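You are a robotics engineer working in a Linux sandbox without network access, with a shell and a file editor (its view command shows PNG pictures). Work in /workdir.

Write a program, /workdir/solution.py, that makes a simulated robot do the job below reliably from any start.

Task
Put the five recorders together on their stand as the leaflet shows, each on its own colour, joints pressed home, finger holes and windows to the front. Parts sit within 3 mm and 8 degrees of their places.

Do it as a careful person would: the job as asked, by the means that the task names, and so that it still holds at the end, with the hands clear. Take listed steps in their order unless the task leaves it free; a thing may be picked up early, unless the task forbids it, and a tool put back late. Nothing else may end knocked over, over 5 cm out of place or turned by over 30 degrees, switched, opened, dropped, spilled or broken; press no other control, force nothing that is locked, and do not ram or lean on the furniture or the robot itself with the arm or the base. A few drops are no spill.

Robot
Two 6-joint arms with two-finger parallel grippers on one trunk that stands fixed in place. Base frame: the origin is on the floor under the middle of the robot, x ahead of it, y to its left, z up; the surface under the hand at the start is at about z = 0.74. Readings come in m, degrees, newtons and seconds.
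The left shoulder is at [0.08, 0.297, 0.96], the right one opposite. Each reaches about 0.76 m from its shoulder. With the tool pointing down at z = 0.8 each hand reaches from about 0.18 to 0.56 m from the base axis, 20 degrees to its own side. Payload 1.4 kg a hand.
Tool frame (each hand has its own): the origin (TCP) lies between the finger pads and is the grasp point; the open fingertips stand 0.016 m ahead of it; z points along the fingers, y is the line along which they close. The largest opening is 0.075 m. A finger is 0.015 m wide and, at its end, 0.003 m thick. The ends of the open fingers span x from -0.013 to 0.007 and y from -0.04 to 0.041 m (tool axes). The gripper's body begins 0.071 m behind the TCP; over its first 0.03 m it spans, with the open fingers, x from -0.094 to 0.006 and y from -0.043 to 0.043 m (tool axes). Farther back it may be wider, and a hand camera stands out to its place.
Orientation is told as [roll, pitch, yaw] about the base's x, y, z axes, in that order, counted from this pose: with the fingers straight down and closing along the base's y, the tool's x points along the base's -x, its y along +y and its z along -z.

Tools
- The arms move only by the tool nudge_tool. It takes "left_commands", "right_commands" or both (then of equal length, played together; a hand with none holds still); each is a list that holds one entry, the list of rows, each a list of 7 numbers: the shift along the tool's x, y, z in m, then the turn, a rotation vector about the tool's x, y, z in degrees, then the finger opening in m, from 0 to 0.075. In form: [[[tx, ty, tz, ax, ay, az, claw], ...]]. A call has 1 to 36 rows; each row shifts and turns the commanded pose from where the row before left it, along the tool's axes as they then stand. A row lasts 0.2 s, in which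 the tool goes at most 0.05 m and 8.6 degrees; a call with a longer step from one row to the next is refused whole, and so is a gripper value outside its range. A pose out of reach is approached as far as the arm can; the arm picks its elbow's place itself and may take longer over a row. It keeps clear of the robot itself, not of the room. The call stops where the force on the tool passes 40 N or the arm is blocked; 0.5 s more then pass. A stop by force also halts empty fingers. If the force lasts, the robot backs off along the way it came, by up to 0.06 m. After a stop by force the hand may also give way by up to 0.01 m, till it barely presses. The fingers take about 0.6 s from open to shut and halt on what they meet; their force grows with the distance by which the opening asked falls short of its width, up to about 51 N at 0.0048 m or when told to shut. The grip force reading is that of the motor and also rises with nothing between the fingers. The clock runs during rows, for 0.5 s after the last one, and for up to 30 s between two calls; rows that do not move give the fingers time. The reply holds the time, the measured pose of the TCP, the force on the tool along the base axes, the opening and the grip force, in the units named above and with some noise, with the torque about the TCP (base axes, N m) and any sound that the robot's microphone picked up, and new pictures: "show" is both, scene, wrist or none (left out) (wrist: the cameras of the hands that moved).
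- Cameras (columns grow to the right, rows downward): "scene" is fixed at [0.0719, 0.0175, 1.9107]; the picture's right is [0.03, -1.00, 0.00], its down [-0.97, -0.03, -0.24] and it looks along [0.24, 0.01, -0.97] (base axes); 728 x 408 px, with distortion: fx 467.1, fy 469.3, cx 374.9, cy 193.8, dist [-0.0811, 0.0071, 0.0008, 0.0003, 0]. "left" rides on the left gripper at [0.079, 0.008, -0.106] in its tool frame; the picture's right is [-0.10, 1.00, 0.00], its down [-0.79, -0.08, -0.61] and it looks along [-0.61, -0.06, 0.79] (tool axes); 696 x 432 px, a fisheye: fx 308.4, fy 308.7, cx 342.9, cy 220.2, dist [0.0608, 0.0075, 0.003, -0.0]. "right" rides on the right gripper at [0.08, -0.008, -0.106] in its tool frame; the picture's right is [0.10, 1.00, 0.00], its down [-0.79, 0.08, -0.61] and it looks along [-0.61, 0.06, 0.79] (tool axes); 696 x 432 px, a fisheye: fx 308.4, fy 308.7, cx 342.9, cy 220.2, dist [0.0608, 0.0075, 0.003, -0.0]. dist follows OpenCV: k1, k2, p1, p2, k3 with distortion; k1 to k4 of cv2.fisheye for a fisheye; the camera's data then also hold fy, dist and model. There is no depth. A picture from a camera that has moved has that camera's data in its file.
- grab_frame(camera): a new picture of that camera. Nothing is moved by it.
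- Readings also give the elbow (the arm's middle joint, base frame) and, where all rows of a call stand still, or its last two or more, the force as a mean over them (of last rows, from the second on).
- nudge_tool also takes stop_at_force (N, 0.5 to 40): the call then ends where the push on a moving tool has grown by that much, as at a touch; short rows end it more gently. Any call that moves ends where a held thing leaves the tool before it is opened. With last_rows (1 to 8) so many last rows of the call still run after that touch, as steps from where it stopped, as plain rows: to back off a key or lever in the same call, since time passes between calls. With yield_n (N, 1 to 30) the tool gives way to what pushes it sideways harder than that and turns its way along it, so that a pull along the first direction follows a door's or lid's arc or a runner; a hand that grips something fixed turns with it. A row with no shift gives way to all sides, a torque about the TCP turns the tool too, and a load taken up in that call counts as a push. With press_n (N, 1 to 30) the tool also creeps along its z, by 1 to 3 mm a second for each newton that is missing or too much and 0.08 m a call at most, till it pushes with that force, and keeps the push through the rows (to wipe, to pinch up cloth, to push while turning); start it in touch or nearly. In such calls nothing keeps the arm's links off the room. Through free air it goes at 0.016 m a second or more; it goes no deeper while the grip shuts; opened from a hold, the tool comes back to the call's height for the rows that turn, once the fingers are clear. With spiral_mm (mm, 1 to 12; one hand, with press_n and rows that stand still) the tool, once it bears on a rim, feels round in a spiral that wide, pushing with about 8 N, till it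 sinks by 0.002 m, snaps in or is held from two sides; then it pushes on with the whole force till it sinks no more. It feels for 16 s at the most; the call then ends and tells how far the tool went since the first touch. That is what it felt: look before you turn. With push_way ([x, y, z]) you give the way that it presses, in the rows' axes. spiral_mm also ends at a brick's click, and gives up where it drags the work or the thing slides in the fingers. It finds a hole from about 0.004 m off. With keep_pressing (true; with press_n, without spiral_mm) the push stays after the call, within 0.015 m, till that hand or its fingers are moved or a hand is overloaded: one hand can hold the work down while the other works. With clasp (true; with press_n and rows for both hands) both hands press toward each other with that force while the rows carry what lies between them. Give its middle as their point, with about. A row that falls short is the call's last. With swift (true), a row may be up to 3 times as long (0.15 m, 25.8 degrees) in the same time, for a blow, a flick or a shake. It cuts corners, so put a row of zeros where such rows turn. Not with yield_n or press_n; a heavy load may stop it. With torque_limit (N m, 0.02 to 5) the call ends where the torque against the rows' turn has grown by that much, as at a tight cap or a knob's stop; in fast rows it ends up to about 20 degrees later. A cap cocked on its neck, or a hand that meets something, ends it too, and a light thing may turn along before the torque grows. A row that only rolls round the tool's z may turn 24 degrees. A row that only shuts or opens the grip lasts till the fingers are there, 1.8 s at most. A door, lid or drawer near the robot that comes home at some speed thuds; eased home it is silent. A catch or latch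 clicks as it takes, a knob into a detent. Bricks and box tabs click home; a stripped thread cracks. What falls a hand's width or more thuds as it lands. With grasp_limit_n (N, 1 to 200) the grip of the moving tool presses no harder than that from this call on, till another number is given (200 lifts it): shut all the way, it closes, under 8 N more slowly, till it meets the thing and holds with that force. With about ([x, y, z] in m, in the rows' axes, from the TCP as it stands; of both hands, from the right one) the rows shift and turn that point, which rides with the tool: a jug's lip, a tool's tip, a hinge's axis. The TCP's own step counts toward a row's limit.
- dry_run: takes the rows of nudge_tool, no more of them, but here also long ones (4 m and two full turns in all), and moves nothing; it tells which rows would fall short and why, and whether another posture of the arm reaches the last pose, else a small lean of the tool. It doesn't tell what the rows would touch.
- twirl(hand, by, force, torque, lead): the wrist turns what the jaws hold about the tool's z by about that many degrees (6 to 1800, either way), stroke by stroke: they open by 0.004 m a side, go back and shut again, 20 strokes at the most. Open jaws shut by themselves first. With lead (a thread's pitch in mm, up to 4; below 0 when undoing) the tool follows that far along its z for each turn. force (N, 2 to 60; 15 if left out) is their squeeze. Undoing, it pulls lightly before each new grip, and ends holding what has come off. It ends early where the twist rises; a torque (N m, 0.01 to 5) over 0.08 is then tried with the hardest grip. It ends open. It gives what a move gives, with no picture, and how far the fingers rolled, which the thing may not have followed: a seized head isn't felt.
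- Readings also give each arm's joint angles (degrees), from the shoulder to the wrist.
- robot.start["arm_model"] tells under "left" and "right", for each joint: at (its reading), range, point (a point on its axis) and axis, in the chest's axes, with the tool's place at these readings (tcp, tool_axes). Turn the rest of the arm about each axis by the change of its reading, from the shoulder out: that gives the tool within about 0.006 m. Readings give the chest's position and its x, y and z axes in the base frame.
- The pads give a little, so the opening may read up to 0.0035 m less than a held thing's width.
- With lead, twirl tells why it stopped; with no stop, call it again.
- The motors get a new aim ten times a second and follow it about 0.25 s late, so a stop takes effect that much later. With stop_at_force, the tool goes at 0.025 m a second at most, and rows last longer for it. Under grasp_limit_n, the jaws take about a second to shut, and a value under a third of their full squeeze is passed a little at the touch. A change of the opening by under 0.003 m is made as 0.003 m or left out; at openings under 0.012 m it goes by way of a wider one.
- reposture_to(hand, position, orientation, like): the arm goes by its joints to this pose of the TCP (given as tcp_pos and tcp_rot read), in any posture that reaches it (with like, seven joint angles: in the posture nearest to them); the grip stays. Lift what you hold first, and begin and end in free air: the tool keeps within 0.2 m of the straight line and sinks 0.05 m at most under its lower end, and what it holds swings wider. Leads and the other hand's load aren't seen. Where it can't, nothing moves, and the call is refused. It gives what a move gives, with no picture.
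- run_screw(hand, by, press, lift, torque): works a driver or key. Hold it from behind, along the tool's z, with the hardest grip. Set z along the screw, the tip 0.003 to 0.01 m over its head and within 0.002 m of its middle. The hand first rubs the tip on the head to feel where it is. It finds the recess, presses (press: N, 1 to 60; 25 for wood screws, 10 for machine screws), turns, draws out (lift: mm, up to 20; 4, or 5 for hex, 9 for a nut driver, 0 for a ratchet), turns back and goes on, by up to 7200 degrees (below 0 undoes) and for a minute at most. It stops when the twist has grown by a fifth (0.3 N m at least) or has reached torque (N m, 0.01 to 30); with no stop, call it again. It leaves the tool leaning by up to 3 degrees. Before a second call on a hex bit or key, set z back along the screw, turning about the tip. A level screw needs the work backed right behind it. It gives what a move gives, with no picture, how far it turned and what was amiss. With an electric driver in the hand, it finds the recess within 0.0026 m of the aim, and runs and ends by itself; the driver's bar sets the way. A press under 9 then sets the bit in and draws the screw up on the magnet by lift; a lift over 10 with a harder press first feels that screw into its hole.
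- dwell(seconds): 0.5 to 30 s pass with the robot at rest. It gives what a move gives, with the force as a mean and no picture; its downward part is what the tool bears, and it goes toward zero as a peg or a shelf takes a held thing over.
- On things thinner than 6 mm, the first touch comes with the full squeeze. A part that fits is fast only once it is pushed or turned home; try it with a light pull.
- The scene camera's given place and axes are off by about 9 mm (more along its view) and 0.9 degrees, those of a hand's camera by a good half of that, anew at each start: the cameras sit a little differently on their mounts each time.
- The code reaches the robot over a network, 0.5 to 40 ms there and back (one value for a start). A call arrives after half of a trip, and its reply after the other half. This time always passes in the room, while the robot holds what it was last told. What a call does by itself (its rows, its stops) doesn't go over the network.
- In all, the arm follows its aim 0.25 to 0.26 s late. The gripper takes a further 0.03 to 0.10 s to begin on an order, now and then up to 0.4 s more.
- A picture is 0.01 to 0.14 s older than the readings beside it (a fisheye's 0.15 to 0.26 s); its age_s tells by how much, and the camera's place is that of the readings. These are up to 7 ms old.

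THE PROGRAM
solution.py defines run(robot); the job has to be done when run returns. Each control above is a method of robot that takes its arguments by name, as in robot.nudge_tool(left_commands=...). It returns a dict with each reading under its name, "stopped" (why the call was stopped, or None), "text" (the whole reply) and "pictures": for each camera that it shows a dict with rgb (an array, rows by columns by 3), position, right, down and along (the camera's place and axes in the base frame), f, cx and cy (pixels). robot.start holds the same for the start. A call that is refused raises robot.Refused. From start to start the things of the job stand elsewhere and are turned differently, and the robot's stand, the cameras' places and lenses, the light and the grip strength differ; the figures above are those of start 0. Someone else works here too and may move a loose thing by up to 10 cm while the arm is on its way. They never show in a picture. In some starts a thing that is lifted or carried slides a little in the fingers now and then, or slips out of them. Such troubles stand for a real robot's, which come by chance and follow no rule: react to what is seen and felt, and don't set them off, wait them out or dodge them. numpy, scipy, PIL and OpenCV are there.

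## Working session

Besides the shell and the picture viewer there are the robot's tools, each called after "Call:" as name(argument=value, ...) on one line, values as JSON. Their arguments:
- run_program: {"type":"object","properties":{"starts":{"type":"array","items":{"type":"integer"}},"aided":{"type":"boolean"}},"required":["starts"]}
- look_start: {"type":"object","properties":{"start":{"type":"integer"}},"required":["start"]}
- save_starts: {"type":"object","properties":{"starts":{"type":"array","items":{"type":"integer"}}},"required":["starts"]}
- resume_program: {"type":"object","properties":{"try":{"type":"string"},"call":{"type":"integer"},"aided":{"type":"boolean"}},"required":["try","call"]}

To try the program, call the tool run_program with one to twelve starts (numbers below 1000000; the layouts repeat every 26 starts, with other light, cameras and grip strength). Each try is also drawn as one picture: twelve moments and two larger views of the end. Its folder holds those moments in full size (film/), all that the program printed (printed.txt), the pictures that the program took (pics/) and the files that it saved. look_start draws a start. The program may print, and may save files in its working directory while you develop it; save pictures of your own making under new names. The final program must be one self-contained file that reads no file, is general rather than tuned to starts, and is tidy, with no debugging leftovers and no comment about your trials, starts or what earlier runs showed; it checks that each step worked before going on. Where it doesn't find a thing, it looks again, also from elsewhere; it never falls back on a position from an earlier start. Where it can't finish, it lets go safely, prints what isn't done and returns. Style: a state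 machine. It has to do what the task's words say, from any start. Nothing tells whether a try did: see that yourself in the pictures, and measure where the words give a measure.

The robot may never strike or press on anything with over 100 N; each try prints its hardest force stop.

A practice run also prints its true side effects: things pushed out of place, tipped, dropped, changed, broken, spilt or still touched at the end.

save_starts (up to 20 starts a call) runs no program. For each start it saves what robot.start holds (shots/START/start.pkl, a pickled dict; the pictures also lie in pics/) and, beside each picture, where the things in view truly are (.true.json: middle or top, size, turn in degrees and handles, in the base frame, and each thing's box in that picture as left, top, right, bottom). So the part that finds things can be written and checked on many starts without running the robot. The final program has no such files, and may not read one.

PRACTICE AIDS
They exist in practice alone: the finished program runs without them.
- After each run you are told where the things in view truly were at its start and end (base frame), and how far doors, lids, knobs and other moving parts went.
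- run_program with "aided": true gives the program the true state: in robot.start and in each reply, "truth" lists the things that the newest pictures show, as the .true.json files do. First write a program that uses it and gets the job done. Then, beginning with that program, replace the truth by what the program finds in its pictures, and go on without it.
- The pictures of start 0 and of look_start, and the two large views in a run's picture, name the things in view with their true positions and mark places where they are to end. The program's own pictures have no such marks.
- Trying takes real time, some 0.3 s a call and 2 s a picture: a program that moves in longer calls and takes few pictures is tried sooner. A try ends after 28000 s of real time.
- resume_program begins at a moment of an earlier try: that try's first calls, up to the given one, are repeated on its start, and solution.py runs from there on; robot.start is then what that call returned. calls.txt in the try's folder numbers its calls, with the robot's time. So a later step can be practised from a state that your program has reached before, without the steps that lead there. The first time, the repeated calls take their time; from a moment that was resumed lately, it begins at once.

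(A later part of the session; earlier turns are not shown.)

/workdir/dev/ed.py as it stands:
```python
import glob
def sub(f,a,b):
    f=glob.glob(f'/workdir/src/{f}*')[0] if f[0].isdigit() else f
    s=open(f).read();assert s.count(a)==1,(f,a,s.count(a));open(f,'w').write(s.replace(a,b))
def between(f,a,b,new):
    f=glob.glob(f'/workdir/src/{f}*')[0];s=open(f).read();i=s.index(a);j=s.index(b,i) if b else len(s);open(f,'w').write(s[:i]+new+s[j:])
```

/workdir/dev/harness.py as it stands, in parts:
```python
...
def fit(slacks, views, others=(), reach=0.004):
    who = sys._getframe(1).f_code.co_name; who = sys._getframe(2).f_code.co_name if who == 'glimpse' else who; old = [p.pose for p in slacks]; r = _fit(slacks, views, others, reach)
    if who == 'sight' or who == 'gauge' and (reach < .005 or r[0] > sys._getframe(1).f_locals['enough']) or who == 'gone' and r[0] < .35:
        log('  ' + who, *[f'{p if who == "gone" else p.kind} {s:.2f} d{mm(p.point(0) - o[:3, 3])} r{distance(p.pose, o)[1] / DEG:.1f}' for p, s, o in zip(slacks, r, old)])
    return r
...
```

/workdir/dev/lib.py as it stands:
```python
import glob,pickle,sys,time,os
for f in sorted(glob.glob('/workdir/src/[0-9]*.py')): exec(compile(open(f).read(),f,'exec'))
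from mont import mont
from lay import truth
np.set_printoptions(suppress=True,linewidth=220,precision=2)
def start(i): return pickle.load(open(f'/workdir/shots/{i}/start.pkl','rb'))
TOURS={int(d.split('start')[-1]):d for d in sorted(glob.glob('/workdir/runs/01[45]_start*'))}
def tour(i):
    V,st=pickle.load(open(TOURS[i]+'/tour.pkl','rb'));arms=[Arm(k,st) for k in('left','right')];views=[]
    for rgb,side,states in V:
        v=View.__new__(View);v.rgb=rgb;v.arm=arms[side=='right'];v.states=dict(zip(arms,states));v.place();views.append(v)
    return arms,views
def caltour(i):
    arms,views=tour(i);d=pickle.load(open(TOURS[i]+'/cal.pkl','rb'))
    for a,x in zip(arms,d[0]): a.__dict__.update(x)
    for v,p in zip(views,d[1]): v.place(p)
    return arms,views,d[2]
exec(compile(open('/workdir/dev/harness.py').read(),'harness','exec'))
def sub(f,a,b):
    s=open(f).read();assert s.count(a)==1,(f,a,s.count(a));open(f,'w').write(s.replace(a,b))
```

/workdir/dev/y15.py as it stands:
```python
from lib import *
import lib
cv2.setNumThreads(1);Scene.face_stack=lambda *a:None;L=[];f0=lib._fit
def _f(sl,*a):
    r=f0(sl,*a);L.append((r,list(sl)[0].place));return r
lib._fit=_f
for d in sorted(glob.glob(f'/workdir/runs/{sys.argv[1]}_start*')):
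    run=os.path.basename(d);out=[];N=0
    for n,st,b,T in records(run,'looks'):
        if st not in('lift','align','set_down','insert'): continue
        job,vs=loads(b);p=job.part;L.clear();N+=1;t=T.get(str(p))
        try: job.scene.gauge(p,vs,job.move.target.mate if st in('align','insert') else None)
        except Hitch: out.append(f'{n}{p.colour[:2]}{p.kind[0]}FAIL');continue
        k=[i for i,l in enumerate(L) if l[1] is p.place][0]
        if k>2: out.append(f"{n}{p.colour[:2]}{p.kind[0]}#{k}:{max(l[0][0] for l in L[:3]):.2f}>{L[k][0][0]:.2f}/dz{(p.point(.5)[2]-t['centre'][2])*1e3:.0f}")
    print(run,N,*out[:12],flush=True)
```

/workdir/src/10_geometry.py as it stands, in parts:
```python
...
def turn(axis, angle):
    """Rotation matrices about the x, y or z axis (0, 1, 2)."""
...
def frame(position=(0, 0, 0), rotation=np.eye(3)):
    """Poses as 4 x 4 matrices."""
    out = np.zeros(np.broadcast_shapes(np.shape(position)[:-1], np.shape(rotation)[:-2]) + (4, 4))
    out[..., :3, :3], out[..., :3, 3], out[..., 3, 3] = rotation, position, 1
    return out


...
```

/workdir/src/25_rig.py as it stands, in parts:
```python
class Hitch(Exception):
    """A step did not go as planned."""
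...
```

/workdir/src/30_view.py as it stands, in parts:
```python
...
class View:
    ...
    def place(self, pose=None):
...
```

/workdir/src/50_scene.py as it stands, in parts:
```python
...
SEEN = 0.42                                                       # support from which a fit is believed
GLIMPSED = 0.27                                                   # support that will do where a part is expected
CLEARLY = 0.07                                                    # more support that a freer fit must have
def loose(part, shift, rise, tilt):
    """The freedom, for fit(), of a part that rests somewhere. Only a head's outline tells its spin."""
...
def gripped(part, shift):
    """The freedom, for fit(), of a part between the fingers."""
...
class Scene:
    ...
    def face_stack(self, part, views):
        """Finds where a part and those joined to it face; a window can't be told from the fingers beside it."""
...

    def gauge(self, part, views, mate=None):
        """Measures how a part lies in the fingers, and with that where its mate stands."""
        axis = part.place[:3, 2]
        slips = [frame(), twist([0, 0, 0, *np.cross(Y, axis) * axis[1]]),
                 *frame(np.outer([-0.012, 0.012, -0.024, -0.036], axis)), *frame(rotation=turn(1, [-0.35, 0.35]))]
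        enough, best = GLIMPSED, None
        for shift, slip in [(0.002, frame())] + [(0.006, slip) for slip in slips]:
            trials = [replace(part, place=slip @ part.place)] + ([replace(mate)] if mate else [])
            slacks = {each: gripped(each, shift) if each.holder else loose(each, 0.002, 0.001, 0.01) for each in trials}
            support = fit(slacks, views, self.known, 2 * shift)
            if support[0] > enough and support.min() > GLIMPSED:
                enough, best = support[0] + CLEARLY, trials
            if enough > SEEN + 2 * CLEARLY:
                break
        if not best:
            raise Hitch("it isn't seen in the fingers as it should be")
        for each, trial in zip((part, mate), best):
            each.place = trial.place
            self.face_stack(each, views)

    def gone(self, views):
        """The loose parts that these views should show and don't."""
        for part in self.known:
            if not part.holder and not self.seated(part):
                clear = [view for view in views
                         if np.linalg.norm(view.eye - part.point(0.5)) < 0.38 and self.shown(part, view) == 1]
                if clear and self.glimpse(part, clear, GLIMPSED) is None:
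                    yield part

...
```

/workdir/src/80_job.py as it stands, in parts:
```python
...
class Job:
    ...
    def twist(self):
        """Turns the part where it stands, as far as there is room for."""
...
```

```bash
cd /workdir; cat src/25_rig.py src/30_view.py src/40_fitting.py
```

```text
class Hitch(Exception):
    """A step did not go as planned."""


class Baulk(Hitch):
    """The robot has held back, to keep clear of itself."""


class Rig:
    """Both arms and the link to the robot."""

    def __init__(self, robot):
        self.robot = robot
        self.arms = [Arm("left", robot.start), Arm("right", robot.start)]
        self.heard = ""

    def other(self, arm):
        return self.arms[arm is self.arms[0]]

    def drive(self, aims, show="none"):
        """Plays a list of aims for each arm given, together; returns the last reply."""
        stations = {arm: arm.stations(way) for arm, way in aims.items()}
        length = max(map(len, stations.values()))
        for first in range(0, length, ROWS):
            numbers = range(first, min(first + ROWS, length))
            commands = {arm.side + "_commands": [[arm.row_to(way[min(n, len(way) - 1)]) for n in numbers]]
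                        for arm, way in stations.items()}
            reply = self.robot.nudge_tool(**commands, show=show if numbers.stop == length else "none")
            self.read(reply)
            baulk = next((f"{key}: {reply[key]}" for key in reply if "out of reach" in key or "would meet" in key), None)
            if reply["stopped"] or baulk:
                for arm in self.arms:
                    self.anchor(arm)
                raise Hitch(reply["stopped"]) if reply["stopped"] else Baulk(baulk)
        return reply

    def read(self, reply):
        self.heard += str(reply.get("heard", ""))
        for arm in self.arms:
            arm.read(reply)

    def anchor(self, arm):
        """Sets the command to a known pose, after the robot has changed it by itself."""
        arm.aim = np.clip(arm.reading, JOINT_LOW + DEG, JOINT_HIGH - DEG)
        tool, down = chain(arm.aim)[2], hand_axes(0.0, 0.0)
        position = (arm.shoulder + tool[:3, 3]).round(4)
        angles = Rotation.from_matrix(tool[:3, :3] @ down.T).as_euler("xyz", degrees=True).round(1)
        arm.command = frame(position - arm.shoulder, Rotation.from_euler("xyz", angles, degrees=True).as_matrix() @ down)
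        arm.adrift = True
        with suppress(self.robot.Refused):
            self.read(self.robot.reposture_to(hand=arm.side, position=position.tolist(), orientation=angles.tolist()))
            arm.adrift = False

    def glide(self, routes):
        """Moves arms through free air by way of the given joint angles, easing in and out."""
        aims, last_stretch = {}, {}
        for arm, route in routes.items():
            corners = np.array([arm.angles, *route])
            arm.trail = corners[-2::-1]
            fine = np.vstack([np.linspace(a, b, 20) for a, b in zip(corners, corners[1:])])
            tools = arm.pose(fine)
            steps = np.linalg.norm(untwist(inverse(tools[:-1]) @ tools[1:]).reshape(-1, 2, 3), axis=2)
            clock = np.r_[0, np.cumsum((steps / [ROW_SHIFT, ROW_TURN]).max(1) + 1e-9)]
            count = int(clock[-1] * 1.05) + 3
            pace = np.minimum(np.minimum(np.arange(1, count + 1), np.arange(count, 0, -1)), 3)
            ticks = np.cumsum(pace) / pace.sum() * clock[-1]
            path = list(np.column_stack([np.interp(ticks, clock, joint) for joint in fine.T]))
            aims[arm], last_stretch[arm] = arm.aims_along(path + path[-1:] * 2), corners[-1] - corners[-2]
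        self.drive(aims)
        for arm in routes:
            arm.learn_lead(last_stretch[arm])
            if arm.adrift:
                self.anchor(arm)

    def slide(self, arm, tool, pace=0.012, urge=0.0):
        """Moves the tool in a straight line, by so much a row and easing out; returns what the joints fall short by."""
        step = untwist(inverse(arm.tool) @ tool)
        count = int(max(np.linalg.norm(step[:3]) / pace, np.linalg.norm(step[3:]) / (4 * DEG))) + 2
        ticks = np.cumsum(np.minimum(np.arange(count, 0, -1), 3))
        path = arm.solve(arm.tool @ twist(np.outer(ticks / ticks[-1], step)))
        self.follow(arm, path + urge)
        return path[-1] - arm.angles

    def close_in(self, arm, tool):
        """Advances the fingers to a pose in stages, each making up for what the joints have fallen short by."""
        urge = np.zeros(6)
        for back in (0.024, 0, 0, 0):
            if distance(arm.tool, tool)[0] > 0.002:
                short = self.slide(arm, tool @ frame(-back * Z), 0.008, urge)
                urge += np.clip(short - np.clip(short / 2, -0.15 * DEG, 0.15 * DEG), -0.7 * DEG, 0.7 * DEG)
        if distance(arm.tool, tool)[0] > 0.007:
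            raise Hitch("the hand doesn't get there")

    def follow(self, arm, path):
        """Moves through joint angles, one set a row, and lets the arm settle."""
        if joint_margin(path - arm.offset).min() < 1.5 * DEG:
            raise Hitch("out of reach")
        self.drive({arm: arm.aims_along([*path, path[-1], path[-1]])})

    def trim(self, arm, tip, goal):
        """Steers with the wrist till the shoulder alone would bring a point of the tool down on a goal.

        A joint that is eased on sticks and then jumps, so each try takes a run-up from above.
        """
        urge = np.zeros(6)
        for _ in range(10):
            spot, rates = arm.landing(tip, goal[2])
            if np.linalg.norm(goal - spot) < 0.0007:
                return
            change = np.r_[0, 0, 0, np.clip(np.linalg.solve(rates[:2, 3:5], (goal - spot)[:2]), -3 * DEG, 3 * DEG), 0]
            moves = np.linalg.norm(rates * change, axis=0) > 0.00035
            wanted = arm.angles + change * moves
            if not 0.004 < carry(arm.pose(wanted), tip)[2] - goal[2] < 0.012:
                wanted = arm.levelled(wanted, tip, goal[2] + HOVER)
            run_up = np.outer([1.5, 1.5, 0.9, 0.35, 0], np.sign(arm.rates(wanted, spot)[2]) * DEG)
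            self.follow(arm, wanted + (urge + run_up) * moves)
            urge += 0.5 * (wanted - arm.angles) * moves

    def push(self, arm, tool, force, rows=3):
        """Builds up or eases a force with the tool at a pose."""
        aim = arm.aim_to_push(arm.solve(tool), force)
        if joint_margin(aim) < 0:
            raise Hitch("can't push from here")
        self.drive({arm: [*np.linspace(arm.aim, aim, rows + 1)[1:], aim]})

    def jaws(self, arm, opening):
        arm.opening = opening
        with suppress(Baulk):
            self.drive({arm: [arm.aim] * 2})

    def look(self, *arms):
        """A view from the camera of each of these arms."""
        pictures = self.drive({arm: [arm.aim] for arm in arms}, show="wrist")["pictures"]
        return [View(pictures[arm.side]["rgb"], arm, self.arms) for arm in arms]


# --------------------------------------------------------------------- views

def fisheye(points, lens):
    """Pixels of points given in the camera's axes."""
    off = np.hypot(points[..., 0], points[..., 1]) + 1e-12
    angle = np.arctan2(off, points[..., 2])
    square = angle * angle
    scale = angle * (1 + square * (lens[..., 4] + square * (lens[..., 5] + square * lens[..., 6]))) / off
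    return points[..., :2] * scale[..., None] * lens[..., :2] + lens[..., 2:4]


def sight_lines(pixels, lens):
    flat = (pixels - lens[..., 2:4]) / lens[..., :2]
    angle = bent = np.linalg.norm(flat, axis=-1)
    for _ in range(10):
        angle = bent / (1 + angle ** 2 * (lens[..., 4] + angle ** 2 * (lens[..., 5] + angle ** 2 * lens[..., 6])))
    return np.concatenate([unit(flat) * np.sin(angle)[..., None], np.cos(angle)[..., None]], -1)


def sample(image, pixels):
    """An image's values between its pixels."""
    flat = pixels.astype(np.float32).reshape(-1, 2)
    padded = np.vstack([flat, np.zeros((1024 - len(flat) % 1024, 2), np.float32)]).reshape(-1, 1024, 2)
    values = cv2.remap(image, padded, None, cv2.INTER_LINEAR, borderMode=cv2.BORDER_REPLICATE)
    return values.reshape((-1,) + image.shape[2:])[:len(flat)].reshape(pixels.shape[:-1] + image.shape[2:])


def over_plate(eye, points):
    """Whether the lines from an eye to points on the table pass clear of the robot's base plate."""
    front, side, top = PLATE.pose[:3, 3] + PLATE.half
    share = (front - eye[..., :1]) / np.maximum((points - eye)[..., :1], 1e-6)
    _, y, z = np.moveaxis(eye + share * (points - eye), -1, 0)
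    return (share[..., 0] < 0) | (np.abs(y) > side) | (z > top + 0.003)


class View:
    """A hand camera's picture, with where the camera was and what the robot itself hid from it."""

    def __init__(self, rgb, arm, arms):
        self.rgb, self.arm = rgb, arm
        self.black = np.percentile(cv2.blur(rgb, (5, 5))[::4, ::4], 3, axis=(0, 1))
        self.states = {each: (each.reading, each.torque, each.width) for each in arms}
        self.place()

    def place(self, pose=None):
        angles = {arm: reading + arm.link_shift(torque) for arm, (reading, torque, _) in self.states.items()}
        self.tools = {arm: arm.pose(angles[arm]) for arm in angles}
        self.pose = self.tools[self.arm] @ self.arm.mount if pose is None else pose
        self.eye, self.lens = self.pose[:3, 3], self.arm.lens
        self.free = np.zeros(self.rgb.shape[:2], np.float32)      # how far each pixel sees past the robot
        cv2.circle(self.free, self.lens[2:4].astype(int).tolist(), int(1.1 * self.lens[0]), 9.0, -1)
        rim = turn(2, np.arange(8) * np.pi / 4)[..., 0]
        covers = []
        for arm, (_, _, width) in self.states.items():
            middles = carry(inverse(self.pose), arm.balls(angles[arm], width))
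            across = unit(np.cross(middles, X))
            edges = middles[:, None] + (ARM_RADII + 0.0015)[:, None, None] * (
                rim[:, :1] * across[:, None] + rim[:, 1:2] * np.cross(unit(middles), across)[:, None])
            ahead = (unit(middles)[:, 2] > 0.1) & ((ARM_GROUPS < 4) | (arm is not self.arm))
            for group in np.unique(ARM_GROUPS[ahead]):
                own = ahead & (ARM_GROUPS == group)
                hull = cv2.convexHull(fisheye(edges[own], self.lens).round().astype(np.int32).reshape(-1, 2))
                covers.append((np.linalg.norm(middles[own], axis=1).min() - 0.01, hull))
        for depth, hull in sorted(covers, key=lambda cover: -cover[0]):
            cv2.fillConvexPoly(self.free, hull, float(depth))
        self.free[:3] = self.free[-3:] = self.free[:, :3] = self.free[:, -3:] = 0

    def pixels(self, points):
        return fisheye((points - self.eye) @ self.pose[:3, :3], self.lens)

    def sees(self, points, pixels=None):
        pixels = self.pixels(points) if pixels is None else pixels
        clear = sample(self.free, pixels.round()) > np.linalg.norm(points - self.eye, axis=-1)
        return clear if self.eye[0] > PLATE.half[0] else clear & over_plate(self.eye, points)

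    def colours(self, pixels):
        """Colours at these pixels, without the camera's cast."""
        return sample(self.rgb, pixels) * self.arm.gains


# ------------------------------------------------------------ colour and fit

# Tints as log(red / green), log(blue / green): at their dullest, at their fullest, and how far they scatter.
TINTS = {
    "red": (0.52, -0.1, 1.0, -0.1, 0.06), "cream": (0.06, -0.2, 0.16, -0.29, 0.045),
    "brown": (0.3, -0.19, 0.5, -0.32, 0.05), "blue": (0.04, 0.15, -0.26, 0.52, 0.06),
    "green": (-0.03, -0.29, -0.48, -0.42, 0.065), "ivory": (0.0, -0.1, 0.15, -0.18, 0.07),
    "wood": (0.22, -0.27, 0.28, -0.45, 0.06)}
TABLE_TINT = np.array([0.13, 0.0, -0.21])


def likeness(colours, tint):
    """How well colours suit a tint, from 0 to 1."""
    logs = np.log(colours + np.float32(6))
    u, v = logs[..., 0] - logs[..., 1] - tint[..., 0], logs[..., 2] - logs[..., 1] - tint[..., 1]
    du, dv = tint[..., 2] - tint[..., 0], tint[..., 3] - tint[..., 1]
    share = np.clip((u * du + v * dv) / (du * du + dv * dv), 0, 1)
    return np.exp(-0.5 * ((u - share * du) ** 2 + (v - share * dv) ** 2) / tint[..., 4] ** 2)


def balance_colours(arm, views):
    """Takes the cast out of an arm's camera, with the table as its measure."""
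    spots = np.stack(np.meshgrid(np.arange(0.2, 0.7, 0.02), np.arange(-0.5, 0.5, 0.02), TABLE), -1).reshape(-1, 3)
    logs = np.log(6.0 + np.vstack([sample(view.rgb, view.pixels(spots))[view.sees(spots)]
                                   for view in views if view.arm is arm]))
    arm.gains = np.exp(TABLE_TINT - np.median(logs - logs[:, 1:2], axis=0)).astype(np.float32)


def in_sight(view, points, others):
    """Which points neither the robot nor one of the other parts hides."""
    clear = view.sees(points)
    if others:
        poses = np.array([other.pose_in(view) for other in others])
        length, radius = np.array([(other.shape.length, other.shape.radius) for other in others]).T
        ray, foot, axis = unit(points - view.eye), poses[:, :3, 3] - view.eye, poses[:, :3, 2]
        slant, ahead, rise = ray @ axis.T, ray @ foot.T, (foot * axis).sum(1)
        height = np.clip((slant * ahead - rise) / (1.0001 - slant ** 2), radius / 2, length - radius / 2)
        depth = ahead + height * slant
        aside = (foot ** 2).sum(1) + 2 * height * rise + height ** 2 - depth ** 2
        nearer = (depth > 0) & (depth < np.linalg.norm(points - view.eye, axis=-1, keepdims=True) - 0.025)
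        clear &= ~(nearer & (aside < radius ** 2)).any(-1)
    return clear


EDGE_STEPS = np.arange(-20, 21)
EDGE_FILTER = np.float32((lambda d: d * np.exp(-d * d / 4.5) / 2.17)(EDGE_STEPS - EDGE_STEPS[4:-4, None]))


def trace(view, points, normals, tints, reach):
    """Edges across an outline: how far out each lies from its point, and how well it suits the part."""
    step = np.maximum(0.5 * np.linalg.norm(points - view.eye, axis=1, keepdims=True) / view.lens[0], reach / 15)
    middles = view.pixels(points)[:, None]
    across = view.pixels(points + step * normals)[:, None] - middles
    lines, aside = middles + EDGE_STEPS[:, None] * across, 1.3 * unit(across[..., ::-1] * [1, -1])
    colours = view.colours(np.array([lines - aside, lines, lines + aside])).mean(0)
    change = EDGE_FILTER @ colours / (colours.mean((1, 2), keepdims=True) + 25)
    strength = np.sqrt(change.mean(-1) ** 2 + 5 * change.var(-1)) + 1e-6
    before, here, after = strength[:, :-2], strength[:, 1:-1], strength[:, 2:]
    peaks = (here > before) & (here >= after)
    shifts = np.where(peaks, (after - before) / np.where(peaks, 2 * (2 * here - before - after), 1), 0)
    like = likeness(colours, tints[:, None])
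    inside, outside = like[:, 1:-9], like[:, 9:-1]
    merit = peaks * here ** 3 / (here ** 2 + 0.035 ** 2) / cv2.dilate(here, np.ones((1, 13)))
    return (EDGE_STEPS[5:-5] + shifts) * step, merit * (0.15 + 0.85 * inside) * (1 - 0.6 * outside)


def fit(slacks, views, others=(), reach=0.004):
    """Lays the outlines of parts on the edges in the views; returns how well each is borne out.

    slacks gives each part's freedom: some axes, and the spread of its shift and turn in them.
    """
    parts = list(slacks)
    first = [part.place for part in parts]
    firmness = np.concatenate([slacks[part][1] for part in parts] + [[0.0005] * 3 * len(views)]) ** -2.0
    values, support = np.zeros(len(firmness)), np.zeros(len(parts))
    for blur in reach * 0.4 ** np.arange(int(np.log(0.0005 / reach) / np.log(0.4)) + 1):
        lines = []
        for (i, part), (j, view) in itertools.product(enumerate(parts), enumerate(views)):
            pose = part.pose_in(view)
            points, normals, paints = part.shape.outline(carry(inverse(pose), view.eye))
            quarters = 4 * i + (points[:, 2] / part.shape.length * 3.99).astype(int)
            points, normals = carry(pose, points), normals @ pose[:3, :3].T
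            seen = in_sight(view, points + 0.001 * normals, [other for other in others if str(other) != str(part)])
            for other in others:
                if other.colour == part.colour and other.kind != part.kind:
                    seen &= ~other.shape.holds(carry(inverse(other.pose_in(view)), points))
            if seen.sum() < 6:
                continue
            points, normals = points[seen], normals[seen]
            tints = np.array([TINTS[name] for name in (part.colour, "ivory", "wood")])[paints[seen]]
            axes = pose @ inverse(part.place) @ slacks[part][0]
            rates = np.zeros((len(points), len(values)))
            rates[:, 6 * i:][:, :3] = normals @ axes[:3, :3]
            rates[:, 6 * i:][:, 3:6] = np.cross(points - axes[:3, 3], normals) @ axes[:3, :3]
            offsets, merits = trace(view, points, normals, tints, 2 * blur)
            offsets += (rates @ values)[:, None]
            rates[:, 6 * len(parts) + 3 * j:][:, :3] = normals
            grain = np.linalg.norm(points - view.eye, axis=1) / view.lens[0]
            lines.append((rates, offsets, merits, grain, quarters[seen]))
        if not lines:
            break
        rates, offsets, merits, grain, quarters = map(np.concatenate, zip(*lines))
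        for share in np.geomspace(1, 0.35, 6):
            width = np.hypot(0.7 * blur * share, 0.5 * grain)
            pulls = merits * np.exp(-0.5 * ((offsets - (rates @ values)[:, None]) / width[:, None]) ** 2)
            total = pulls.sum(1)
            weighted = rates.T / (total + 0.15) / (2 * width) ** 2
            values = np.linalg.solve(weighted * total @ rates + np.diag(firmness), weighted @ (pulls * offsets).sum(1))
        for i, part in enumerate(parts):
            part.place = slacks[part][0] @ twist(values[6 * i:][:6]) @ inverse(slacks[part][0]) @ first[i]
        sought, met = (np.bincount(quarters, share / grain, 4 * len(parts)).reshape(-1, 4)
                       for share in (1, total / (total + 0.15)))
        support = sought.sum(1) / ((sought * (sought + 10000) / (met + 3500)).sum(1) + 10000)
    return support


SPINS = np.arange(-180, 180) * DEG


def mark_darkness(part, view, others):
    """For each mark and each turn of the part: darkness found and expected, noise, and how square the view is."""
    pose, shape = part.pose_in(view), part.shape
    ahead, aside = (unit(carry(inverse(pose), view.eye) * [1, 1, 0]) @ turn(2, SPINS)).T[:2]
    grain = np.linalg.norm(carry(pose, shape.length / 2 * Z) - view.eye) / view.lens[0]
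    depth, shadow = RECESS if part.kind == "head" else (0, 0)
    for height, angle, tall, wide in shape.marks:
        out, beyond, half = turn(2, SPINS + angle)[..., 0], tall + 2.2 * grain, wide / shape.radius_at(height) / DEG
        heights = height + np.reshape([-0.3 * tall, 0.3 * tall, -beyond - shadow, beyond], (4, 1, 1))
        points = carry(pose, (shape.radius_at(heights) + 0.0003 - depth) * out + heights * Z)
        normals = unit(np.cross(np.cross(Z, out) @ pose[:3, :3].T, points[3] - points[2]))
        facing = (normals * unit(view.eye - points[0])).sum(1)
        clear = (facing > 0.1) & in_sight(view, points[0] + 0.002 * normals, others)
        light = (view.colours(view.pixels(points)) - view.black * view.arm.gains).max(-1)
        plain = np.maximum(light[2:].min(0), 3)
        darkness = np.clip((light[2:].min(0) - light[:2].mean(0)) / plain, -0.3, 1)
        found = gaussian_filter1d(darkness * clear, 0.6 * half, mode="wrap")
        area = tall * wide * np.maximum(facing, 0) / grain ** 2
        plainly = np.clip(facing / 0.2 - 1.6, 0, 1) * minimum_filter1d(clear, int(2 * half), mode="wrap")
        noise, square = 2.5 / plain, np.abs(ahead)
        if part.kind == "head":                                   # a window is told by its nearer rim, which shows sharply
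            slope = gaussian_filter1d(darkness, 1.5, order=1, mode="wrap") * clear
            rim = np.where(aside > 0, -np.roll(slope, -round(half)), np.roll(slope, round(half)))
            found, noise, square = np.minimum(6 * rim, 1.5 * found), noise / 2, square ** 0.5
        yield found, 0.75 * plainly * area / (area + 2), 0.04 + noise, square


def face(part, views, others, faintly=False):
    """Turns a part's axes so that x points where its holes or window are; tells whether they were seen squarely.

    With faintly, a faint sight of them will do if it is where they are expected.
    """
    marks = []
    for view in views if len(part.shape.marks) else ():
        twins = {replace(part): shift for shift in (0.001, 0.004)}
        support = {twin: fit({twin: (twin.place, [shift] * 3 + [0.004, 0.004, 0.0001])}, [view], others, 2 * shift)[0]
                   for twin, shift in twins.items()}
        twin = max(support, key=support.get)
        if support[twin] > 0.3:
            places = twin.place @ frame(np.outer(np.linspace(-0.02, 0.02, 5), Z) * part.shape.length)
            marks += max((list(mark_darkness(replace(twin, place=place), view, others)) for place in places),
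                         key=lambda marks: sum(found * expected / (noise + 0.1) for found, expected, noise, _ in marks).max())
    if not marks:
        return False
    found, expected, noise, square = np.moveaxis(marks, 1, 0)
    evidence = ((np.clip(found, 0, 1.3 * expected) - expected / 2) * expected / (noise ** 2 + expected ** 2 / 50)).sum(0)
    against = np.minimum(maximum_filter1d(evidence, 25, mode="wrap"), 0)
    part.faced &= bool(against[len(SPINS) // 2] > -5)
    expectation = np.log1p(300 * part.faced * np.exp(-0.5 * (SPINS / (12 * DEG)) ** 2))
    odds = evidence + part.doubt + expectation
    belief, best = np.exp(odds - odds.max()), odds.argmax()
    near = np.abs(wrap(SPINS - SPINS[best])) < 12 * DEG
    seen = bool(evidence[best] + 0.8 * faintly * expectation[best] > 7 and belief[near].sum() > 0.95 * belief.sum())
    squarely = seen and bool((square * (np.minimum(found, expected) > 0.15))[:, best].max() > 0.65)
    if seen:
        darkness = (expected * (0.02 + square ** 4) / noise ** 2)[:, best] @ found * near
        belief = np.maximum(darkness - 0.85 * darkness.max(), 0)
    spin = np.angle(belief @ np.exp(1j * SPINS))
    if squarely or not part.faced or seen and abs(spin) > 10 * DEG:
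        part.place = part.place @ frame(rotation=turn(2, spin))
        part.faced, part.sure = seen, squarely
        part.doubt = np.roll(part.doubt + against, -round(spin / DEG)) * (not seen)
    return squarely
```

```bash
cd /workdir; cat src/55_room.py src/60_plan.py src/70_pilot.py; cat dev/harness.py | wc
```

```text
# ---------------------------------------------------------------- free space

AMPLE = 0.035                                                     # gaps beyond this are not measured
BERTH = 0.022                                                     # gap kept on the way
WARINESS = 0.02                                                   # more gap, kept from the other arm
COARSE = (ARM_GROUPS > 1) | (np.arange(len(ARM_GROUPS)) % 5 == 0)  # enough balls for a rough look


class Room:
    """The free space round one arm, with what it holds and with the other arm if that is given."""

    def __init__(self, scene, arm, rival=None, without=(), to_come=(), wariness=WARINESS):
        self.arm, self.scene = arm, scene
        self.solids = [*scene.fixtures.values(), *to_come] + [
            part.solid for part in scene.known if part.holder is not arm and part not in without]
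        self.load, self.radii = np.zeros((0, 3)), ARM_RADII
        for part in scene.known:
            if part.holder is arm and part not in without:
                heights = np.linspace(0.008, part.shape.length - 0.008, 9)
                self.load = carry(part.place, np.outer(heights, Z))
                self.radii = np.r_[ARM_RADII, part.shape.radius_at(heights) + 0.002]
        self.rival = rival and np.column_stack([rival.balls(rival.angles, rival.width), ARM_RADII])[COARSE]
        self.wariness = wariness
        self.column = Solid(frame(arm.shoulder - 0.04 * Z), 0.08 * Z, 0.05)

    def balls(self, angles, opening):
        return np.concatenate([self.arm.balls(angles, opening), carry(self.arm.pose(angles), self.load)], -2)

    def gaps(self, balls):
        """The free gap round each ball, for each of several postures."""
        gaps = np.full(balls.shape[:2], AMPLE)
        radii, low, high = np.broadcast_to(self.radii, gaps.shape), balls.min((0, 1)), balls.max((0, 1))
        reach = AMPLE + self.radii.max()
        for solid in self.solids:
            if solid.near(np.clip(solid.pose[:3, 3], low, high), reach):
                near = solid.near(balls, reach)
                gaps[near] = np.minimum(gaps[near], solid.distance(balls[near]) - radii[near])
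        if self.rival is not None:
            to_rival = (cdist(self.rival[:, :3], balls.reshape(-1, 3)) - self.rival[:, 3:]).min(0)
            gaps = np.minimum(gaps, to_rival.reshape(gaps.shape) - radii - self.wariness)
        outer = np.r_[np.flatnonzero(COARSE & np.isin(ARM_GROUPS, (0, 1, 4))), len(ARM_RADII):gaps.shape[1]]
        to_arm = np.linalg.norm(balls[:, outer, None] - balls[:, None, np.flatnonzero(ARM_GROUPS == 7)], axis=-1)
        to_self = np.minimum(to_arm.min(-1) - ARM_RADII[-1], self.column.distance(balls[:, outer]))
        gaps[:, outer] = np.minimum(gaps[:, outer], to_self - self.radii[outer])
        return gaps

    def cost(self, angles, opening, least, plenty):
        """What speaks against each of these postures, given the least and an ample gap for each ball."""
        cost = self.arm.strain(angles)
        able = np.isfinite(cost)
        if able.any():
            balls = self.balls(angles[able], np.broadcast_to(opening, able.shape)[able, None, None])
            cost[able] += shortfall(self.gaps(balls), least, plenty).max(-1)
        return cost

    def route(self, goal, opening):
        """Joint angles by way of which the arm gets to a posture, if need be back along its trail; or None."""
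        ends = np.array([self.arm.angles, goal])
        end_balls = self.balls(ends, opening)
        end_gaps = self.gaps(end_balls)

        def travel(a, b):
            return (np.abs(a - b) * [0.55, 0.55, 0.45, 0.25, 0.2, 0.1]).sum(-1)

        def clear(postures, berth):
            balls = self.balls(postures, opening)
            eased = end_gaps[:, None] - 0.002 + 10 * berth * np.linalg.norm(balls - end_balls[:, None], axis=-1)
            return (self.gaps(balls) >= np.minimum(eased.min(0), berth)).all()

        def free(a, b, berth):
            way = np.linspace(a, b, int(travel(a, b) / 0.02) + 3)
            return outreach(way).min() > 0.04 and clear(way[::-5], berth) and clear(way, berth)

        def branches(node, berth):
            lifts = DICE.normal([0, 0, 1], [0.4, 0.4, 0], (8, 3)) * DICE.uniform(0, 0.45, (8, 1)) ** 2
            backs = DICE.normal([0, 0, -0.02, 0, 0, 0], [0, 0, 0.03, 0.12, 0.12, 0.12], (8, 6))
            swings = DICE.normal([0, -0.3, 0, 0, 0, 0], [0.3, 0.25, 0.35, 0.35, 0.3, 0.3], (8, 6))
            vias = DICE.permutation([*self.arm.solve(frame(lifts) @ self.arm.pose(node) @ twist(backs)), *node + swings])
            vias = vias[(joint_margin(vias - self.arm.offset) > 4 * DEG) & (vias[:, 2] > 20 * DEG)]
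            return [via for via in vias[:4] if free(node, via, berth)]

        # Two trees of paths, one from each end, grow till they meet; the gap kept shrinks if that takes long.
        if free(*ends, BERTH):
            return [goal]
        trees = [[[end]] for end in ends]
        for side, berth in zip(itertools.cycle((0, 1)), BERTH * np.minimum(np.linspace(1.25, 0.4, 240), 1)):
            path = trees[side][int(len(trees[side]) * DICE.random() ** 2)]
            for via in branches(path[-1], berth):
                trees[side].append(path + [via])
                rest = min(trees[1 - side], key=lambda other: travel(via, other[-1]) + 0.4 * other[-1][1])
                if free(via, rest[-1], berth):
                    way, route = (path + [via] + rest[::-1])[::1 - 2 * side], []
                    while len(way) > 1:
                        way = way[next(i for i in range(len(way) - 1, 0, -1) if i == 1 or free(way[0], way[i], berth)):]
                        route.append(way[0])
                    return route
        way = [ends[0], *self.arm.trail, goal]
        return way[1:] if all(free(a, b, BERTH / 4) for a, b in zip(way, way[1:])) else None

    def vantages(self, points, distance, appeal, others):
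        """Postures from which the camera sees these points, best first; appeal rates the ways from them to the eye."""
        arm, middle, count = self.arm, points.mean(0), 9000
        ways = (turn(2, DICE.uniform(-np.pi, np.pi, count)) @ turn(1, -DICE.uniform(0, 1.2, count) ** 2))[..., 0]
        ranges = distance * np.exp(DICE.uniform(-0.1, 0.7, count))
        across = unit(np.cross(ways, DICE.normal([0, 0, -0.8], 1, (count, 3))))
        aside = twist(DICE.uniform([0, 0, 0, -0.45, -0.5, 0], [0, 0, 0, -0.15, 0.5, 0], (count, 6)))
        cameras = frame(middle + ways * ranges[:, None], np.stack([across, np.cross(across, ways), -ways], -1)) @ aside
        angles = arm.solve(cameras @ inverse(arm.mount))
        cost = 2 * np.log(ranges / distance) - appeal(ways) + 0.05 * np.abs(angles - arm.angles).sum(1)
        cost += 2 * np.maximum(-arm.sign * angles[:, 0] - 30 * DEG, 0)
        best = np.argsort(cost + arm.strain(angles))[:400]
        angles, cameras = angles[best], cameras[best]
        cost = cost[best] + self.cost(angles, AJAR, BERTH, AMPLE)
        column, row = np.moveaxis(fisheye(carry(inverse(cameras), points), arm.lens) - arm.lens[2:4], -1, 0)
        seen = (np.abs(row) < 200) & (np.hypot(row, column) < 300) & (row < 1.1 * np.abs(column) - 75)
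        rays = cameras[:, None, :3, 3] - points
        beads = [(*part.point(share), part.solid.radius) for part in others for share in np.arange(0.1, 1, 0.2)]
        for *spot, radius in [*self.rival, *beads]:
            share = np.clip(((spot - points) * rays).sum(-1) / (rays ** 2).sum(-1), 0, 1)
            seen &= np.linalg.norm(points + share[..., None] * rays - spot, axis=-1) > radius + 0.004
        for solid in self.scene.fixtures.values():
            seen &= (solid.distance(points + np.geomspace(0.06, 0.9, 8)[:, None, None, None] * rays) > 0).all(0)
        cost += 5 * (1 - seen.mean(1))
        return [(cost[i], arm, angles[i]) for i in np.argsort(cost)[:4] if np.isfinite(cost[i])]


# ------------------------------------------------------------------ planning

TURNS = np.arange(36) * 10 * DEG
LEANS = np.r_[-140:-70:10, -70:-45:5, -45:30:15, 30:80:5, 80:141:10] * DEG
GRIP_SHARES = {"foot": (0.85,), "body": (0.52, 0.66, 0.8), "head": (0.27, 0.38, 0.55, 0.72)}
STOPOVER = {"foot": 0.0, "body": 0.6, "head": np.inf}             # cost of letting go of a part on its mate
STANDOFF = 0.055                                                  # from where the hand looks before it takes hold
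HEADROOM = 0.02                                                   # over the height at which a part comes free
PRESS = 30.0                                                      # N that a posture must be able to give
BLIND = 6.0                                                       # cost of joining a head whose window is not sure
AWKWARD = 1.15                                                    # cost from which a lying part is hard to take
LEAST_GAP = np.select([ARM_RADII < 0.0035, ARM_GROUPS < 2, ARM_GROUPS < 5], [0.0, 0.002, 0.003], 0.008)


@dataclass(eq=False)
class Station:
    """Where a part can be set down."""
    pose: np.ndarray
    cost: float = 0.0                 # of using it as a stop on the way
    depth: float = 0.0                # how far the part sinks onto a peg or into a joint
    mate: Part = None


@dataclass(eq=False)
class Move:
    """One spell in one hand."""
    part: Part
    arm: Arm
    grasp: np.ndarray                 # the tool's pose in the part's axes
    opening: float
    source: Station
    target: Station
    last: bool                        # whether it leaves the part in its place, facing front
    cost: float                       # of this and all later moves of the part


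def grasps_of(part, shares, leans, skews, shorts):
    """Tool poses in a part's axes: so far up it, leaning along it, askew to it and short of its axis."""
    share, lean, skew, short = np.array(list(itertools.product(shares, leans, skews, shorts))).T
    tools = frame(np.outer(share * part.shape.length, Z), turn(0, skew) @ hand_axes(0.0, lean)) @ frame(np.outer(-short, Z))
    bulk = HAND[HAND_SIDE == 0]
    return tools[(part.solid.distance(carry(part.pose @ tools, bulk[:, :3])) - bulk[:, 3]).min(1) > 0.004]


class Planner:
    """Finds the cheapest chain of grasps that brings a part to its place."""

    def __init__(self, scene, arms, part, shunned=(), to_come=()):
        self.scene, self.arms, self.part, self.shunned = scene, arms, part, shunned
        self.rooms = [Room(scene, arm, without=[part]) for arm in arms]
        self.later_rooms = [Room(scene, arm, without=[part], to_come=to_come) for arm in arms]
        mate = scene.mate(part)
        stopover = 0.0 if part.joined else STOPOVER[part.kind]
        self.goal = Station(scene.due_pose(part), stopover, mate.shape.length - mate.shape.nest, mate)
        peg = scene.fixtures.get(f"peg of the {part}")
        on_peg = peg is not None and peg.distance(part.point(0)) < 0.005
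        self.source = Station(part.pose, depth=self.goal.depth if scene.seated(part) else BOARD_PEG * on_peg)
        short = 0.0 if part.upright else max(0.0185 - part.point(0.6)[2] + part.bottom, 0.0)
        self.use(grasps_of(part, GRIP_SHARES[part.kind], LEANS, [0.0], [short]))

    def use(self, tools):
        """Takes these grasps, each in all turns round the part, as those to choose from."""
        self.grasps = frame(rotation=turn(2, TURNS)) @ tools[:, None]
        self.heights, self.leans = tools[:, 2, 3], np.arctan2(-tools[:, 2, 0], -tools[:, 2, 2])
        self.skews, self.shorts = np.abs(tools[:, 2, 1]), np.linalg.norm(tools[:, :2, 3], axis=1)
        self.openings = 2 * self.part.shape.radius + np.minimum(0.024 - 2 * self.shorts, 0.018) + 0.035 * self.skews

    def costs(self, station, rooms):
        """What speaks against each grasp, for each arm, with the part at a station."""
        tools, costs = station.pose @ self.grasps, []
        for room in rooms:
            cost = np.where((tools[..., 2, 2] < 0.2) & (np.abs(tools[..., 2, 1]) < 0.7), 0.0, np.inf)
            for poses, least in [(tools, LEAST_GAP), (tools @ frame(-STANDOFF / 2 * Z), LEAST_GAP),
                                 (tools @ frame(-STANDOFF * Z), LEAST_GAP + 0.004),
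                                 (frame((station.depth + HEADROOM) * Z) @ tools, LEAST_GAP + 0.002)]:
                able = np.nonzero(np.isfinite(cost))
                more = room.cost(room.arm.solve(poses[able]), self.openings[able[0]], least, least + 0.014)
                cost[able] = np.maximum(cost[able], more)
            able = np.nonzero(np.isfinite(cost))
            if len(able[0]) and PLATE.distance(station.pose[:3, 3]) < 0.25:
                cost[able] += self.plate_cost(room.arm, station, tools[able])
            if len(able[0]) and station.mate and not self.part.joined:
                cost[able] += self.joining_cost(room.arm, station, tools[able], self.leans[able[0]])
            for arm, tool in self.shunned:
                unlike = (((tools - tool) * [1, 1, 1, 12]) ** 2).sum((-1, -2))
                cost += 0.7 * np.exp(-unlike / 0.3) * (arm is room.arm)
            costs.append(cost)
        return np.array(costs) + self.wobble(station)[:, None]

    def wobble(self, station):
        """A cost for grasps that hold the part unsteadily or show little of it to the camera."""
        cost = 1.5 * self.skews + 100 * np.maximum(self.shorts - 0.005, 0)
        if station.pose[2, 2] < 0.9:
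            return 0.5 * cost + 0.3 * np.abs(self.heights / self.part.shape.length - 0.45)
        cost += 0.4 * (self.leans < 0) + 0.3 * (self.leans < 20 * DEG) + np.where(self.skews > 0.2, 9, 0)
        if self.part.kind == "head":
            to_ring = 0.7 * self.part.shape.length - self.heights
            on_ring = to_ring * (np.sin(self.leans) - 0.9 * np.cos(self.leans)) < 0.019
            cost += (on_ring & (self.leans > 0) | (to_ring < 0.01)) * (0.8 if station.mate else 0.1)
        return cost

    def plate_cost(self, arm, station, tools):
        """A cost for poses in which the base plate hides the part, or from which the robot holds back.

        It reckons with open fingers, at the place that its motors tell.
        """
        eyes = carry(tools @ frame(-STANDOFF * Z), arm.mount[:3, 3])
        balls = carry(frame(arm.shoulder) @ inverse(arm.base), arm.balls(arm.solve(tools) - arm.offset, WIDEST))
        gaps = (PLATE.distance(balls) - ARM_RADII - 0.008 * (ARM_GROUPS < 2)).min(-1)
        hidden = ~over_plate(eyes, carry(station.pose, 0.3 * self.part.shape.length * Z))
        return np.maximum(1 - gaps / 0.012, 0) ** 2 + 1.5 * hidden

    def joining_cost(self, arm, station, tools, leans):
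        """A cost for postures in which the part's lower end is hard to see, to steer or to press."""
        angles = arm.solve(tools)
        rates = arm.rates(angles, np.broadcast_to(station.pose[:3, 3], (len(angles), 3)))
        cost = shortfall(np.linalg.svd(rates[..., [1, 3, 4]])[1][:, -1], 0.025, 0.1)
        beyond = carry(inverse(tools @ arm.mount), station.pose[:3, 3] - 0.02 * Z)
        cost += 0.6 * (np.abs(fisheye(beyond, arm.lens)[:, 1] - 100) > 92)
        if self.part.kind != "foot":
            cost += shortfall(joint_margin(arm.aim_to_push(angles, -PRESS * Z)), 2 * DEG, 8 * DEG)
            cost += 0.5 * np.sin(leans) ** 4
        return cost

    def table_stations(self):
        """Free places on the table on which the part can stand, and those on which it can lie."""
        part, spots = self.part, self.scene.table_spots
        solids = [solid for solid in self.rooms[0].solids if solid is not self.scene.fixtures["table"]]
        clear = np.min([solid.distance(spots + z * Z) for solid in solids for z in (0.012, 0.06)], axis=0)
        handy = np.min([np.abs(np.linalg.norm((spots - arm.shoulder)[:, :2], axis=1) - 0.38) for arm in self.arms], 0)
        merit = np.minimum(clear, 0.11) - 0.2 * handy - 0.06 * np.linalg.norm(spots - part.point(0.5), axis=1)
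        merit[clear < 0.04] = -np.inf
        standing, lying = [], []
        while np.isfinite(merit.max()) and len(standing) < 9:
            best = merit.argmax()
            cost = 1.5 * (part.kind == "body") + shortfall(clear[best], 0.03, 0.07)
            standing.append(Station(frame(spots[best]), cost + 0.1))
            if abs(part.pose[2, 2]) < 0.4 and clear[best] > part.shape.length / 2 + 0.015 and len(lying) < 24:
                level = turn(0, np.pi / 2) @ turn(2, np.arctan2(part.pose[2, 0], part.pose[2, 1]))
                middles = frame(spots[best] + part.shape.radius * Z, turn(2, AROUND[::6]) @ level)
                lying += [Station(pose, 0.3) for pose in middles @ frame(-part.shape.length / 2 * Z)]
            merit[np.linalg.norm(spots - spots[best], axis=1) < 0.09] = -np.inf
        return standing, lying

    def add_makeshift_grasps(self):
        """Adds the best of the shallow and skewed grasps that will do to bring a lying part nearer."""
        usual, leans = self.grasps[:, 0], np.r_[35:66:5, 115:146:5] * DEG
        self.use(grasps_of(self.part, (0.13, 0.3, 0.5, 0.72, 0.8), np.r_[leans, -leans],
                           np.arange(-45, 46, 15) * DEG, (0.002, 0.006, 0.01)))
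        ranks = np.argsort(self.costs(self.source, self.rooms).min((0, 2)))
        self.use(np.concatenate([usual, self.grasps[ranks[:12], 0]]))

    def taking(self):
        """What speaks against each grasp as the first one."""
        if self.part.holder:
            self.use(np.concatenate([self.grasps[:, 0], inverse(self.part.place)[None]]))
            cost = np.full((len(self.arms),) + self.grasps.shape[:2], np.inf)
            cost[self.arms.index(self.part.holder), -1, 0] = 0
            return cost
        if not self.part.upright and self.costs(self.source, self.rooms).min() > AWKWARD:
            self.add_makeshift_grasps()
        return self.costs(self.source, self.rooms)

    def plan(self, to_table=False):
        """The first move of the cheapest chain, or None."""
        taking = self.taking()
        costs = {self.goal: self.costs(self.goal, self.later_rooms)}
        if self.part.upright and not self.part.holder and not self.scene.seated(self.part):
            costs[self.source] = self.costs(self.source, self.later_rooms)
        move = self.search(taking, costs, to_table)
        if np.isfinite(taking.min()) and not self.part.joined and not self.scene.cover(self.part):
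            for stations, enough in zip(self.table_stations(), (2.2, 6.0)):
                if move.cost > enough:
                    costs.update({station: self.costs(station, self.later_rooms) for station in stations})
                    move = self.search(taking, costs, to_table)
        return move if np.isfinite(move.cost) else None

    def plan_to_let_go(self):
        """A move that only brings the held part down on the table, as nearly flat or upright as may be."""
        part, arm, opening = self.part, self.part.holder, self.openings[0]
        spots = np.array([station.pose[:3, 3] for station in self.table_stations()[0]])
        axes = hand_axes(*DICE.uniform([-2, 0, -2], [2, 1.5, 2], (500, 3)).T) @ part.place[:3, :3]
        lows = (part.shape.rings @ axes[:, 2].T).min((0, 1))
        poses = frame(spots[:, None] - np.c_[axes[:, :2, 2] * part.shape.length / 2, lows], axes).reshape(-1, 4, 4)
        cost = 10 * np.abs(np.sin(2 * np.arccos(poses[:, 2, 2]))) + 10 * (poses[:, 2, 2] < -0.5)
        for back in (0, STANDOFF):
            angles = arm.solve(poses @ inverse(part.place) @ frame(-back * Z))
            cost += self.rooms[self.arms.index(arm)].cost(angles, opening, LEAST_GAP, AMPLE)
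        return Move(part, arm, inverse(part.place), opening, self.source, Station(poses[cost.argmin()]), False, np.inf)

    def blindness(self, pose):
        """A cost for taking a head to its goal from a pose in which its window is hard to see, or may roll away."""
        if self.part.kind != "head" or self.part.joined:
            return 0.0
        return max(pose[0, 0], 0) if pose[2, 2] > 0.9 else BLIND

    def search(self, taking, costs, to_table):
        """Works back from the goal to what it costs to finish from each grasp; picks the first move by that."""
        part, last = self.part, costs[self.goal]
        stops = [(replace(station, pose=station.pose @ frame(rotation=turn(2, angle))), np.roll(cost, -step, -1))
                 for station, cost in costs.items() if np.isfinite(cost.min() + station.cost)
                 for step, angle in enumerate(TURNS if station.pose[2, 2] > 0.9 else [0.0])]
        options = []
        for _ in range(3):
            onward = np.min([cost for _, cost in options], axis=0, initial=np.inf)
            options = [(stop, cost + stop.cost + 1 + (cost + np.minimum(onward, last + self.blindness(stop.pose))).min())
                       for stop, cost in stops]
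        options.append((self.goal, last + BLIND * (part.kind == "head" and not (part.sure or part.joined))))
        options = [(stop, taking + cost + (np.inf if to_table and stop.mate else 0)) for stop, cost in options]
        target, cost = min(options, key=lambda option: option[1].min())
        side, row, step = np.unravel_index(cost.argmin(), cost.shape)
        return Move(part, self.arms[side], self.grasps[row, step], self.openings[row], self.source, target,
                    target is self.goal, cost.min())


# ------------------------------------------------------------ getting around

PARK = (0.25, 0.56, 1.06, 30, 35, 0)


class Pilot:
    """Takes the arms from place to place, clear of everything known."""

    def __init__(self, rig, scene):
        self.rig, self.scene = rig, scene
        self.unknown = []                                         # room in which a missing part may be
        self.last = None                                          # the arm that moved last

    def room(self, arm, wariness=WARINESS):
        return Room(self.scene, arm, self.rig.other(arm), to_come=self.unknown, wariness=wariness)

    def go(self, arm, angles, opening):
        """Tells whether the arm has got to these joint angles."""
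        for wariness in WARINESS * np.arange(1, 4):
            route = joint_margin(angles - arm.offset) > 2 * DEG and self.room(arm, wariness).route(angles, max(opening, arm.width))
            if not route:
                break
            arm.opening, self.last = opening, arm
            with suppress(Baulk):
                self.rig.glide({arm: route})
                return True
        return False

    def park(self, *arms):
        for arm in sorted(arms, key=lambda arm: arm is not self.last):
            if np.abs(arm.angles - arm.posture(*PARK)).max() > 3 * DEG and not self.go(arm, arm.posture(*PARK), AJAR):
                raise Hitch(f"the {arm.side} arm has no free way back")

    def reach(self, arm, tool, opening):
        """Brings a hand to a pose, with the other one out of the way."""
        self.park(self.rig.other(arm))
        if not self.go(arm, arm.solve(tool), opening):
            raise Hitch("there is no free way there")

    def post(self, arms, points, distance, appeal, parts):
        """Brings the camera of one of these arms to where it sees some points of some parts; returns that arm."""
        others = [other for other in self.scene.known if other not in parts]
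        found = [each for arm in arms for each in self.room(arm, 1.5 * WARINESS).vantages(np.array(points), distance, appeal, others)]
        for _, arm, angles in sorted(found, key=lambda each: each[0]):
            if self.go(arm, angles, AJAR):
                return arm
        raise Hitch("there is no place to look from")

    def confront(self, arms, parts):
        """Posts a camera in front of the holes or windows of some parts."""
        points = [carry(part.pose, [part.shape.radius, 0, height + 0.005 * side])
                  for part in parts for height in part.shape.marks[[0, len(part.shape.marks) // 2], 0] for side in (-1, 1)]
        return self.post(arms, points, 0.16, lambda ways: 5 * ways @ parts[0].pose[:3, 0], parts)

    def look_round(self, middle):
        """Views of a stretch of the table from three sides."""
        points, views = middle + 0.03 * Z + 0.1 * turn(2, AROUND[::6])[..., 0], []

        def appeal(ways):
            return 2 * ways[:, 2] - sum(3 * np.maximum(ways @ unit(view.eye - middle), 0) ** 6 for view in views)

        for _ in range(3):
            arm = self.post(self.rig.arms, points, 0.3, appeal, [])
            views += self.rig.look(arm)
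            self.park(arm)
        return views
    125    1014    8231
```

```bash
cd /workdir/dev; python - <<'E'
from ed import *
between('50','    def gauge(','    def gone(','''    def gauge(self, part, views, mate=None):
        """Measures how a part lies in the fingers, and with that where its mate stands; a slip must show plainly."""
        axis = part.place[:3, 2]
        settled = [(0.002, frame()), (0.006, frame()), (0.006, twist([0, 0, 0, *np.cross(Y, axis) * axis[1]]))]
        slips = [*frame(np.outer([-0.012, 0.012, -0.024, -0.036], axis)), *frame(rotation=turn(1, [-0.35, 0.35]))]
        enough, best = GLIMPSED, None
        for number, (shift, slip) in enumerate(settled + [(0.006, slip) for slip in slips]):
            if number == len(settled):
                enough = max(enough, SEEN) + CLEARLY
            trials = [replace(part, place=slip @ part.place)] + ([replace(mate)] if mate else [])
            slacks = {each: gripped(each, shift) if each.holder else loose(each, 0.002, 0.001, 0.01) for each in trials}
            support = fit(slacks, views, self.known, 2 * shift)
            if support[0] > enough and support.min() > GLIMPSED:
                enough, best = support[0] + CLEARLY, trials
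                if support[0] > SEEN + CLEARLY:
                    break
        if not best:
            raise Hitch("it isn't seen in the fingers as it should be")
        for each, trial in zip((part, mate), best):
            each.place = trial.place
            self.face_stack(each, views)

''')
E
(python y15.py 033 > /tmp/a33.txt 2>&1 &) ; timeout 550 python y15.py 035; cat /tmp/a33.txt
```

```text
035_start0 41 166blh#3:0.31>0.58/dz1 308reb#5:0.29>0.62/dz0 320reb#5:0.29>0.61/dz0 326reb#5:0.32>0.62/dz-1 338reb#5:0.26>0.60/dz-0 345reb#5:0.35>0.63/dz0 357reb#5:0.34>0.62/dz-0 369reb#5:0.31>0.61/dz-1 373rebFAIL 379rebFAIL 384rebFAIL 389rebFAIL
035_start1 8
035_start13 28 202blh#3:0.32>0.65/dz1 245ref#3:0.21>0.55/dz-0 250ref#3:0.29>0.56/dz1 255ref#3:0.27>0.55/dz1 260ref#3:0.25>0.55/dz0 266ref#3:0.25>0.51/dz0 271ref#3:0.29>0.54/dz0 276ref#3:0.23>0.53/dz0 281ref#3:0.20>0.53/dz-1
035_start2 28 171blh#3:0.29>0.60/dz0 175blh#3:0.33>0.51/dz1 230ref#3:0.21>0.54/dz-0 235refFAIL 240ref#3:0.21>0.56/dz0 247ref#3:0.19>0.61/dz-1 253refFAIL 258refFAIL 263ref#3:0.19>0.56/dz-1 267ref#5:0.19>0.53/dz1 269ref#3:0.20>0.51/dz0
035_start5 53 174blh#3:0.39>0.62/dz1 311reb#5:0.31>0.56/dz0 323reb#5:0.32>0.56/dz-0 335reb#5:0.31>0.56/dz-2 347reb#5:0.29>0.54/dz-2 352reb#5:0.28>0.59/dz0 358reb#5:0.30>0.57/dz0 370reb#5:0.30>0.59/dz1 382reb#5:0.30>0.57/dz1 394reb#5:0.27>0.56/dz1 399reb#5:0.25>0.50/dz-0 404reb#5:0.28>0.58/dz0
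035_start7 55 212blh#3:0.37>0.54/dz1 266ref#3:0.27>0.52/dz2 294reb#3:0.29>0.59/dz-0 301reb#3:0.27>0.55/dz-0 306reb#3:0.25>0.55/dz-1 311reb#5:0.35>0.66/dz-1 323reb#3:0.32>0.60/dz1 335reb#5:0.33>0.57/dz1 347reb#3:0.34>0.58/dz1 359reb#3:0.37>0.63/dz1 371reb#3:0.35>0.62/dz1 387reb#3:0.33>0.65/dz-1
033_start16 77 398blbFAIL
```

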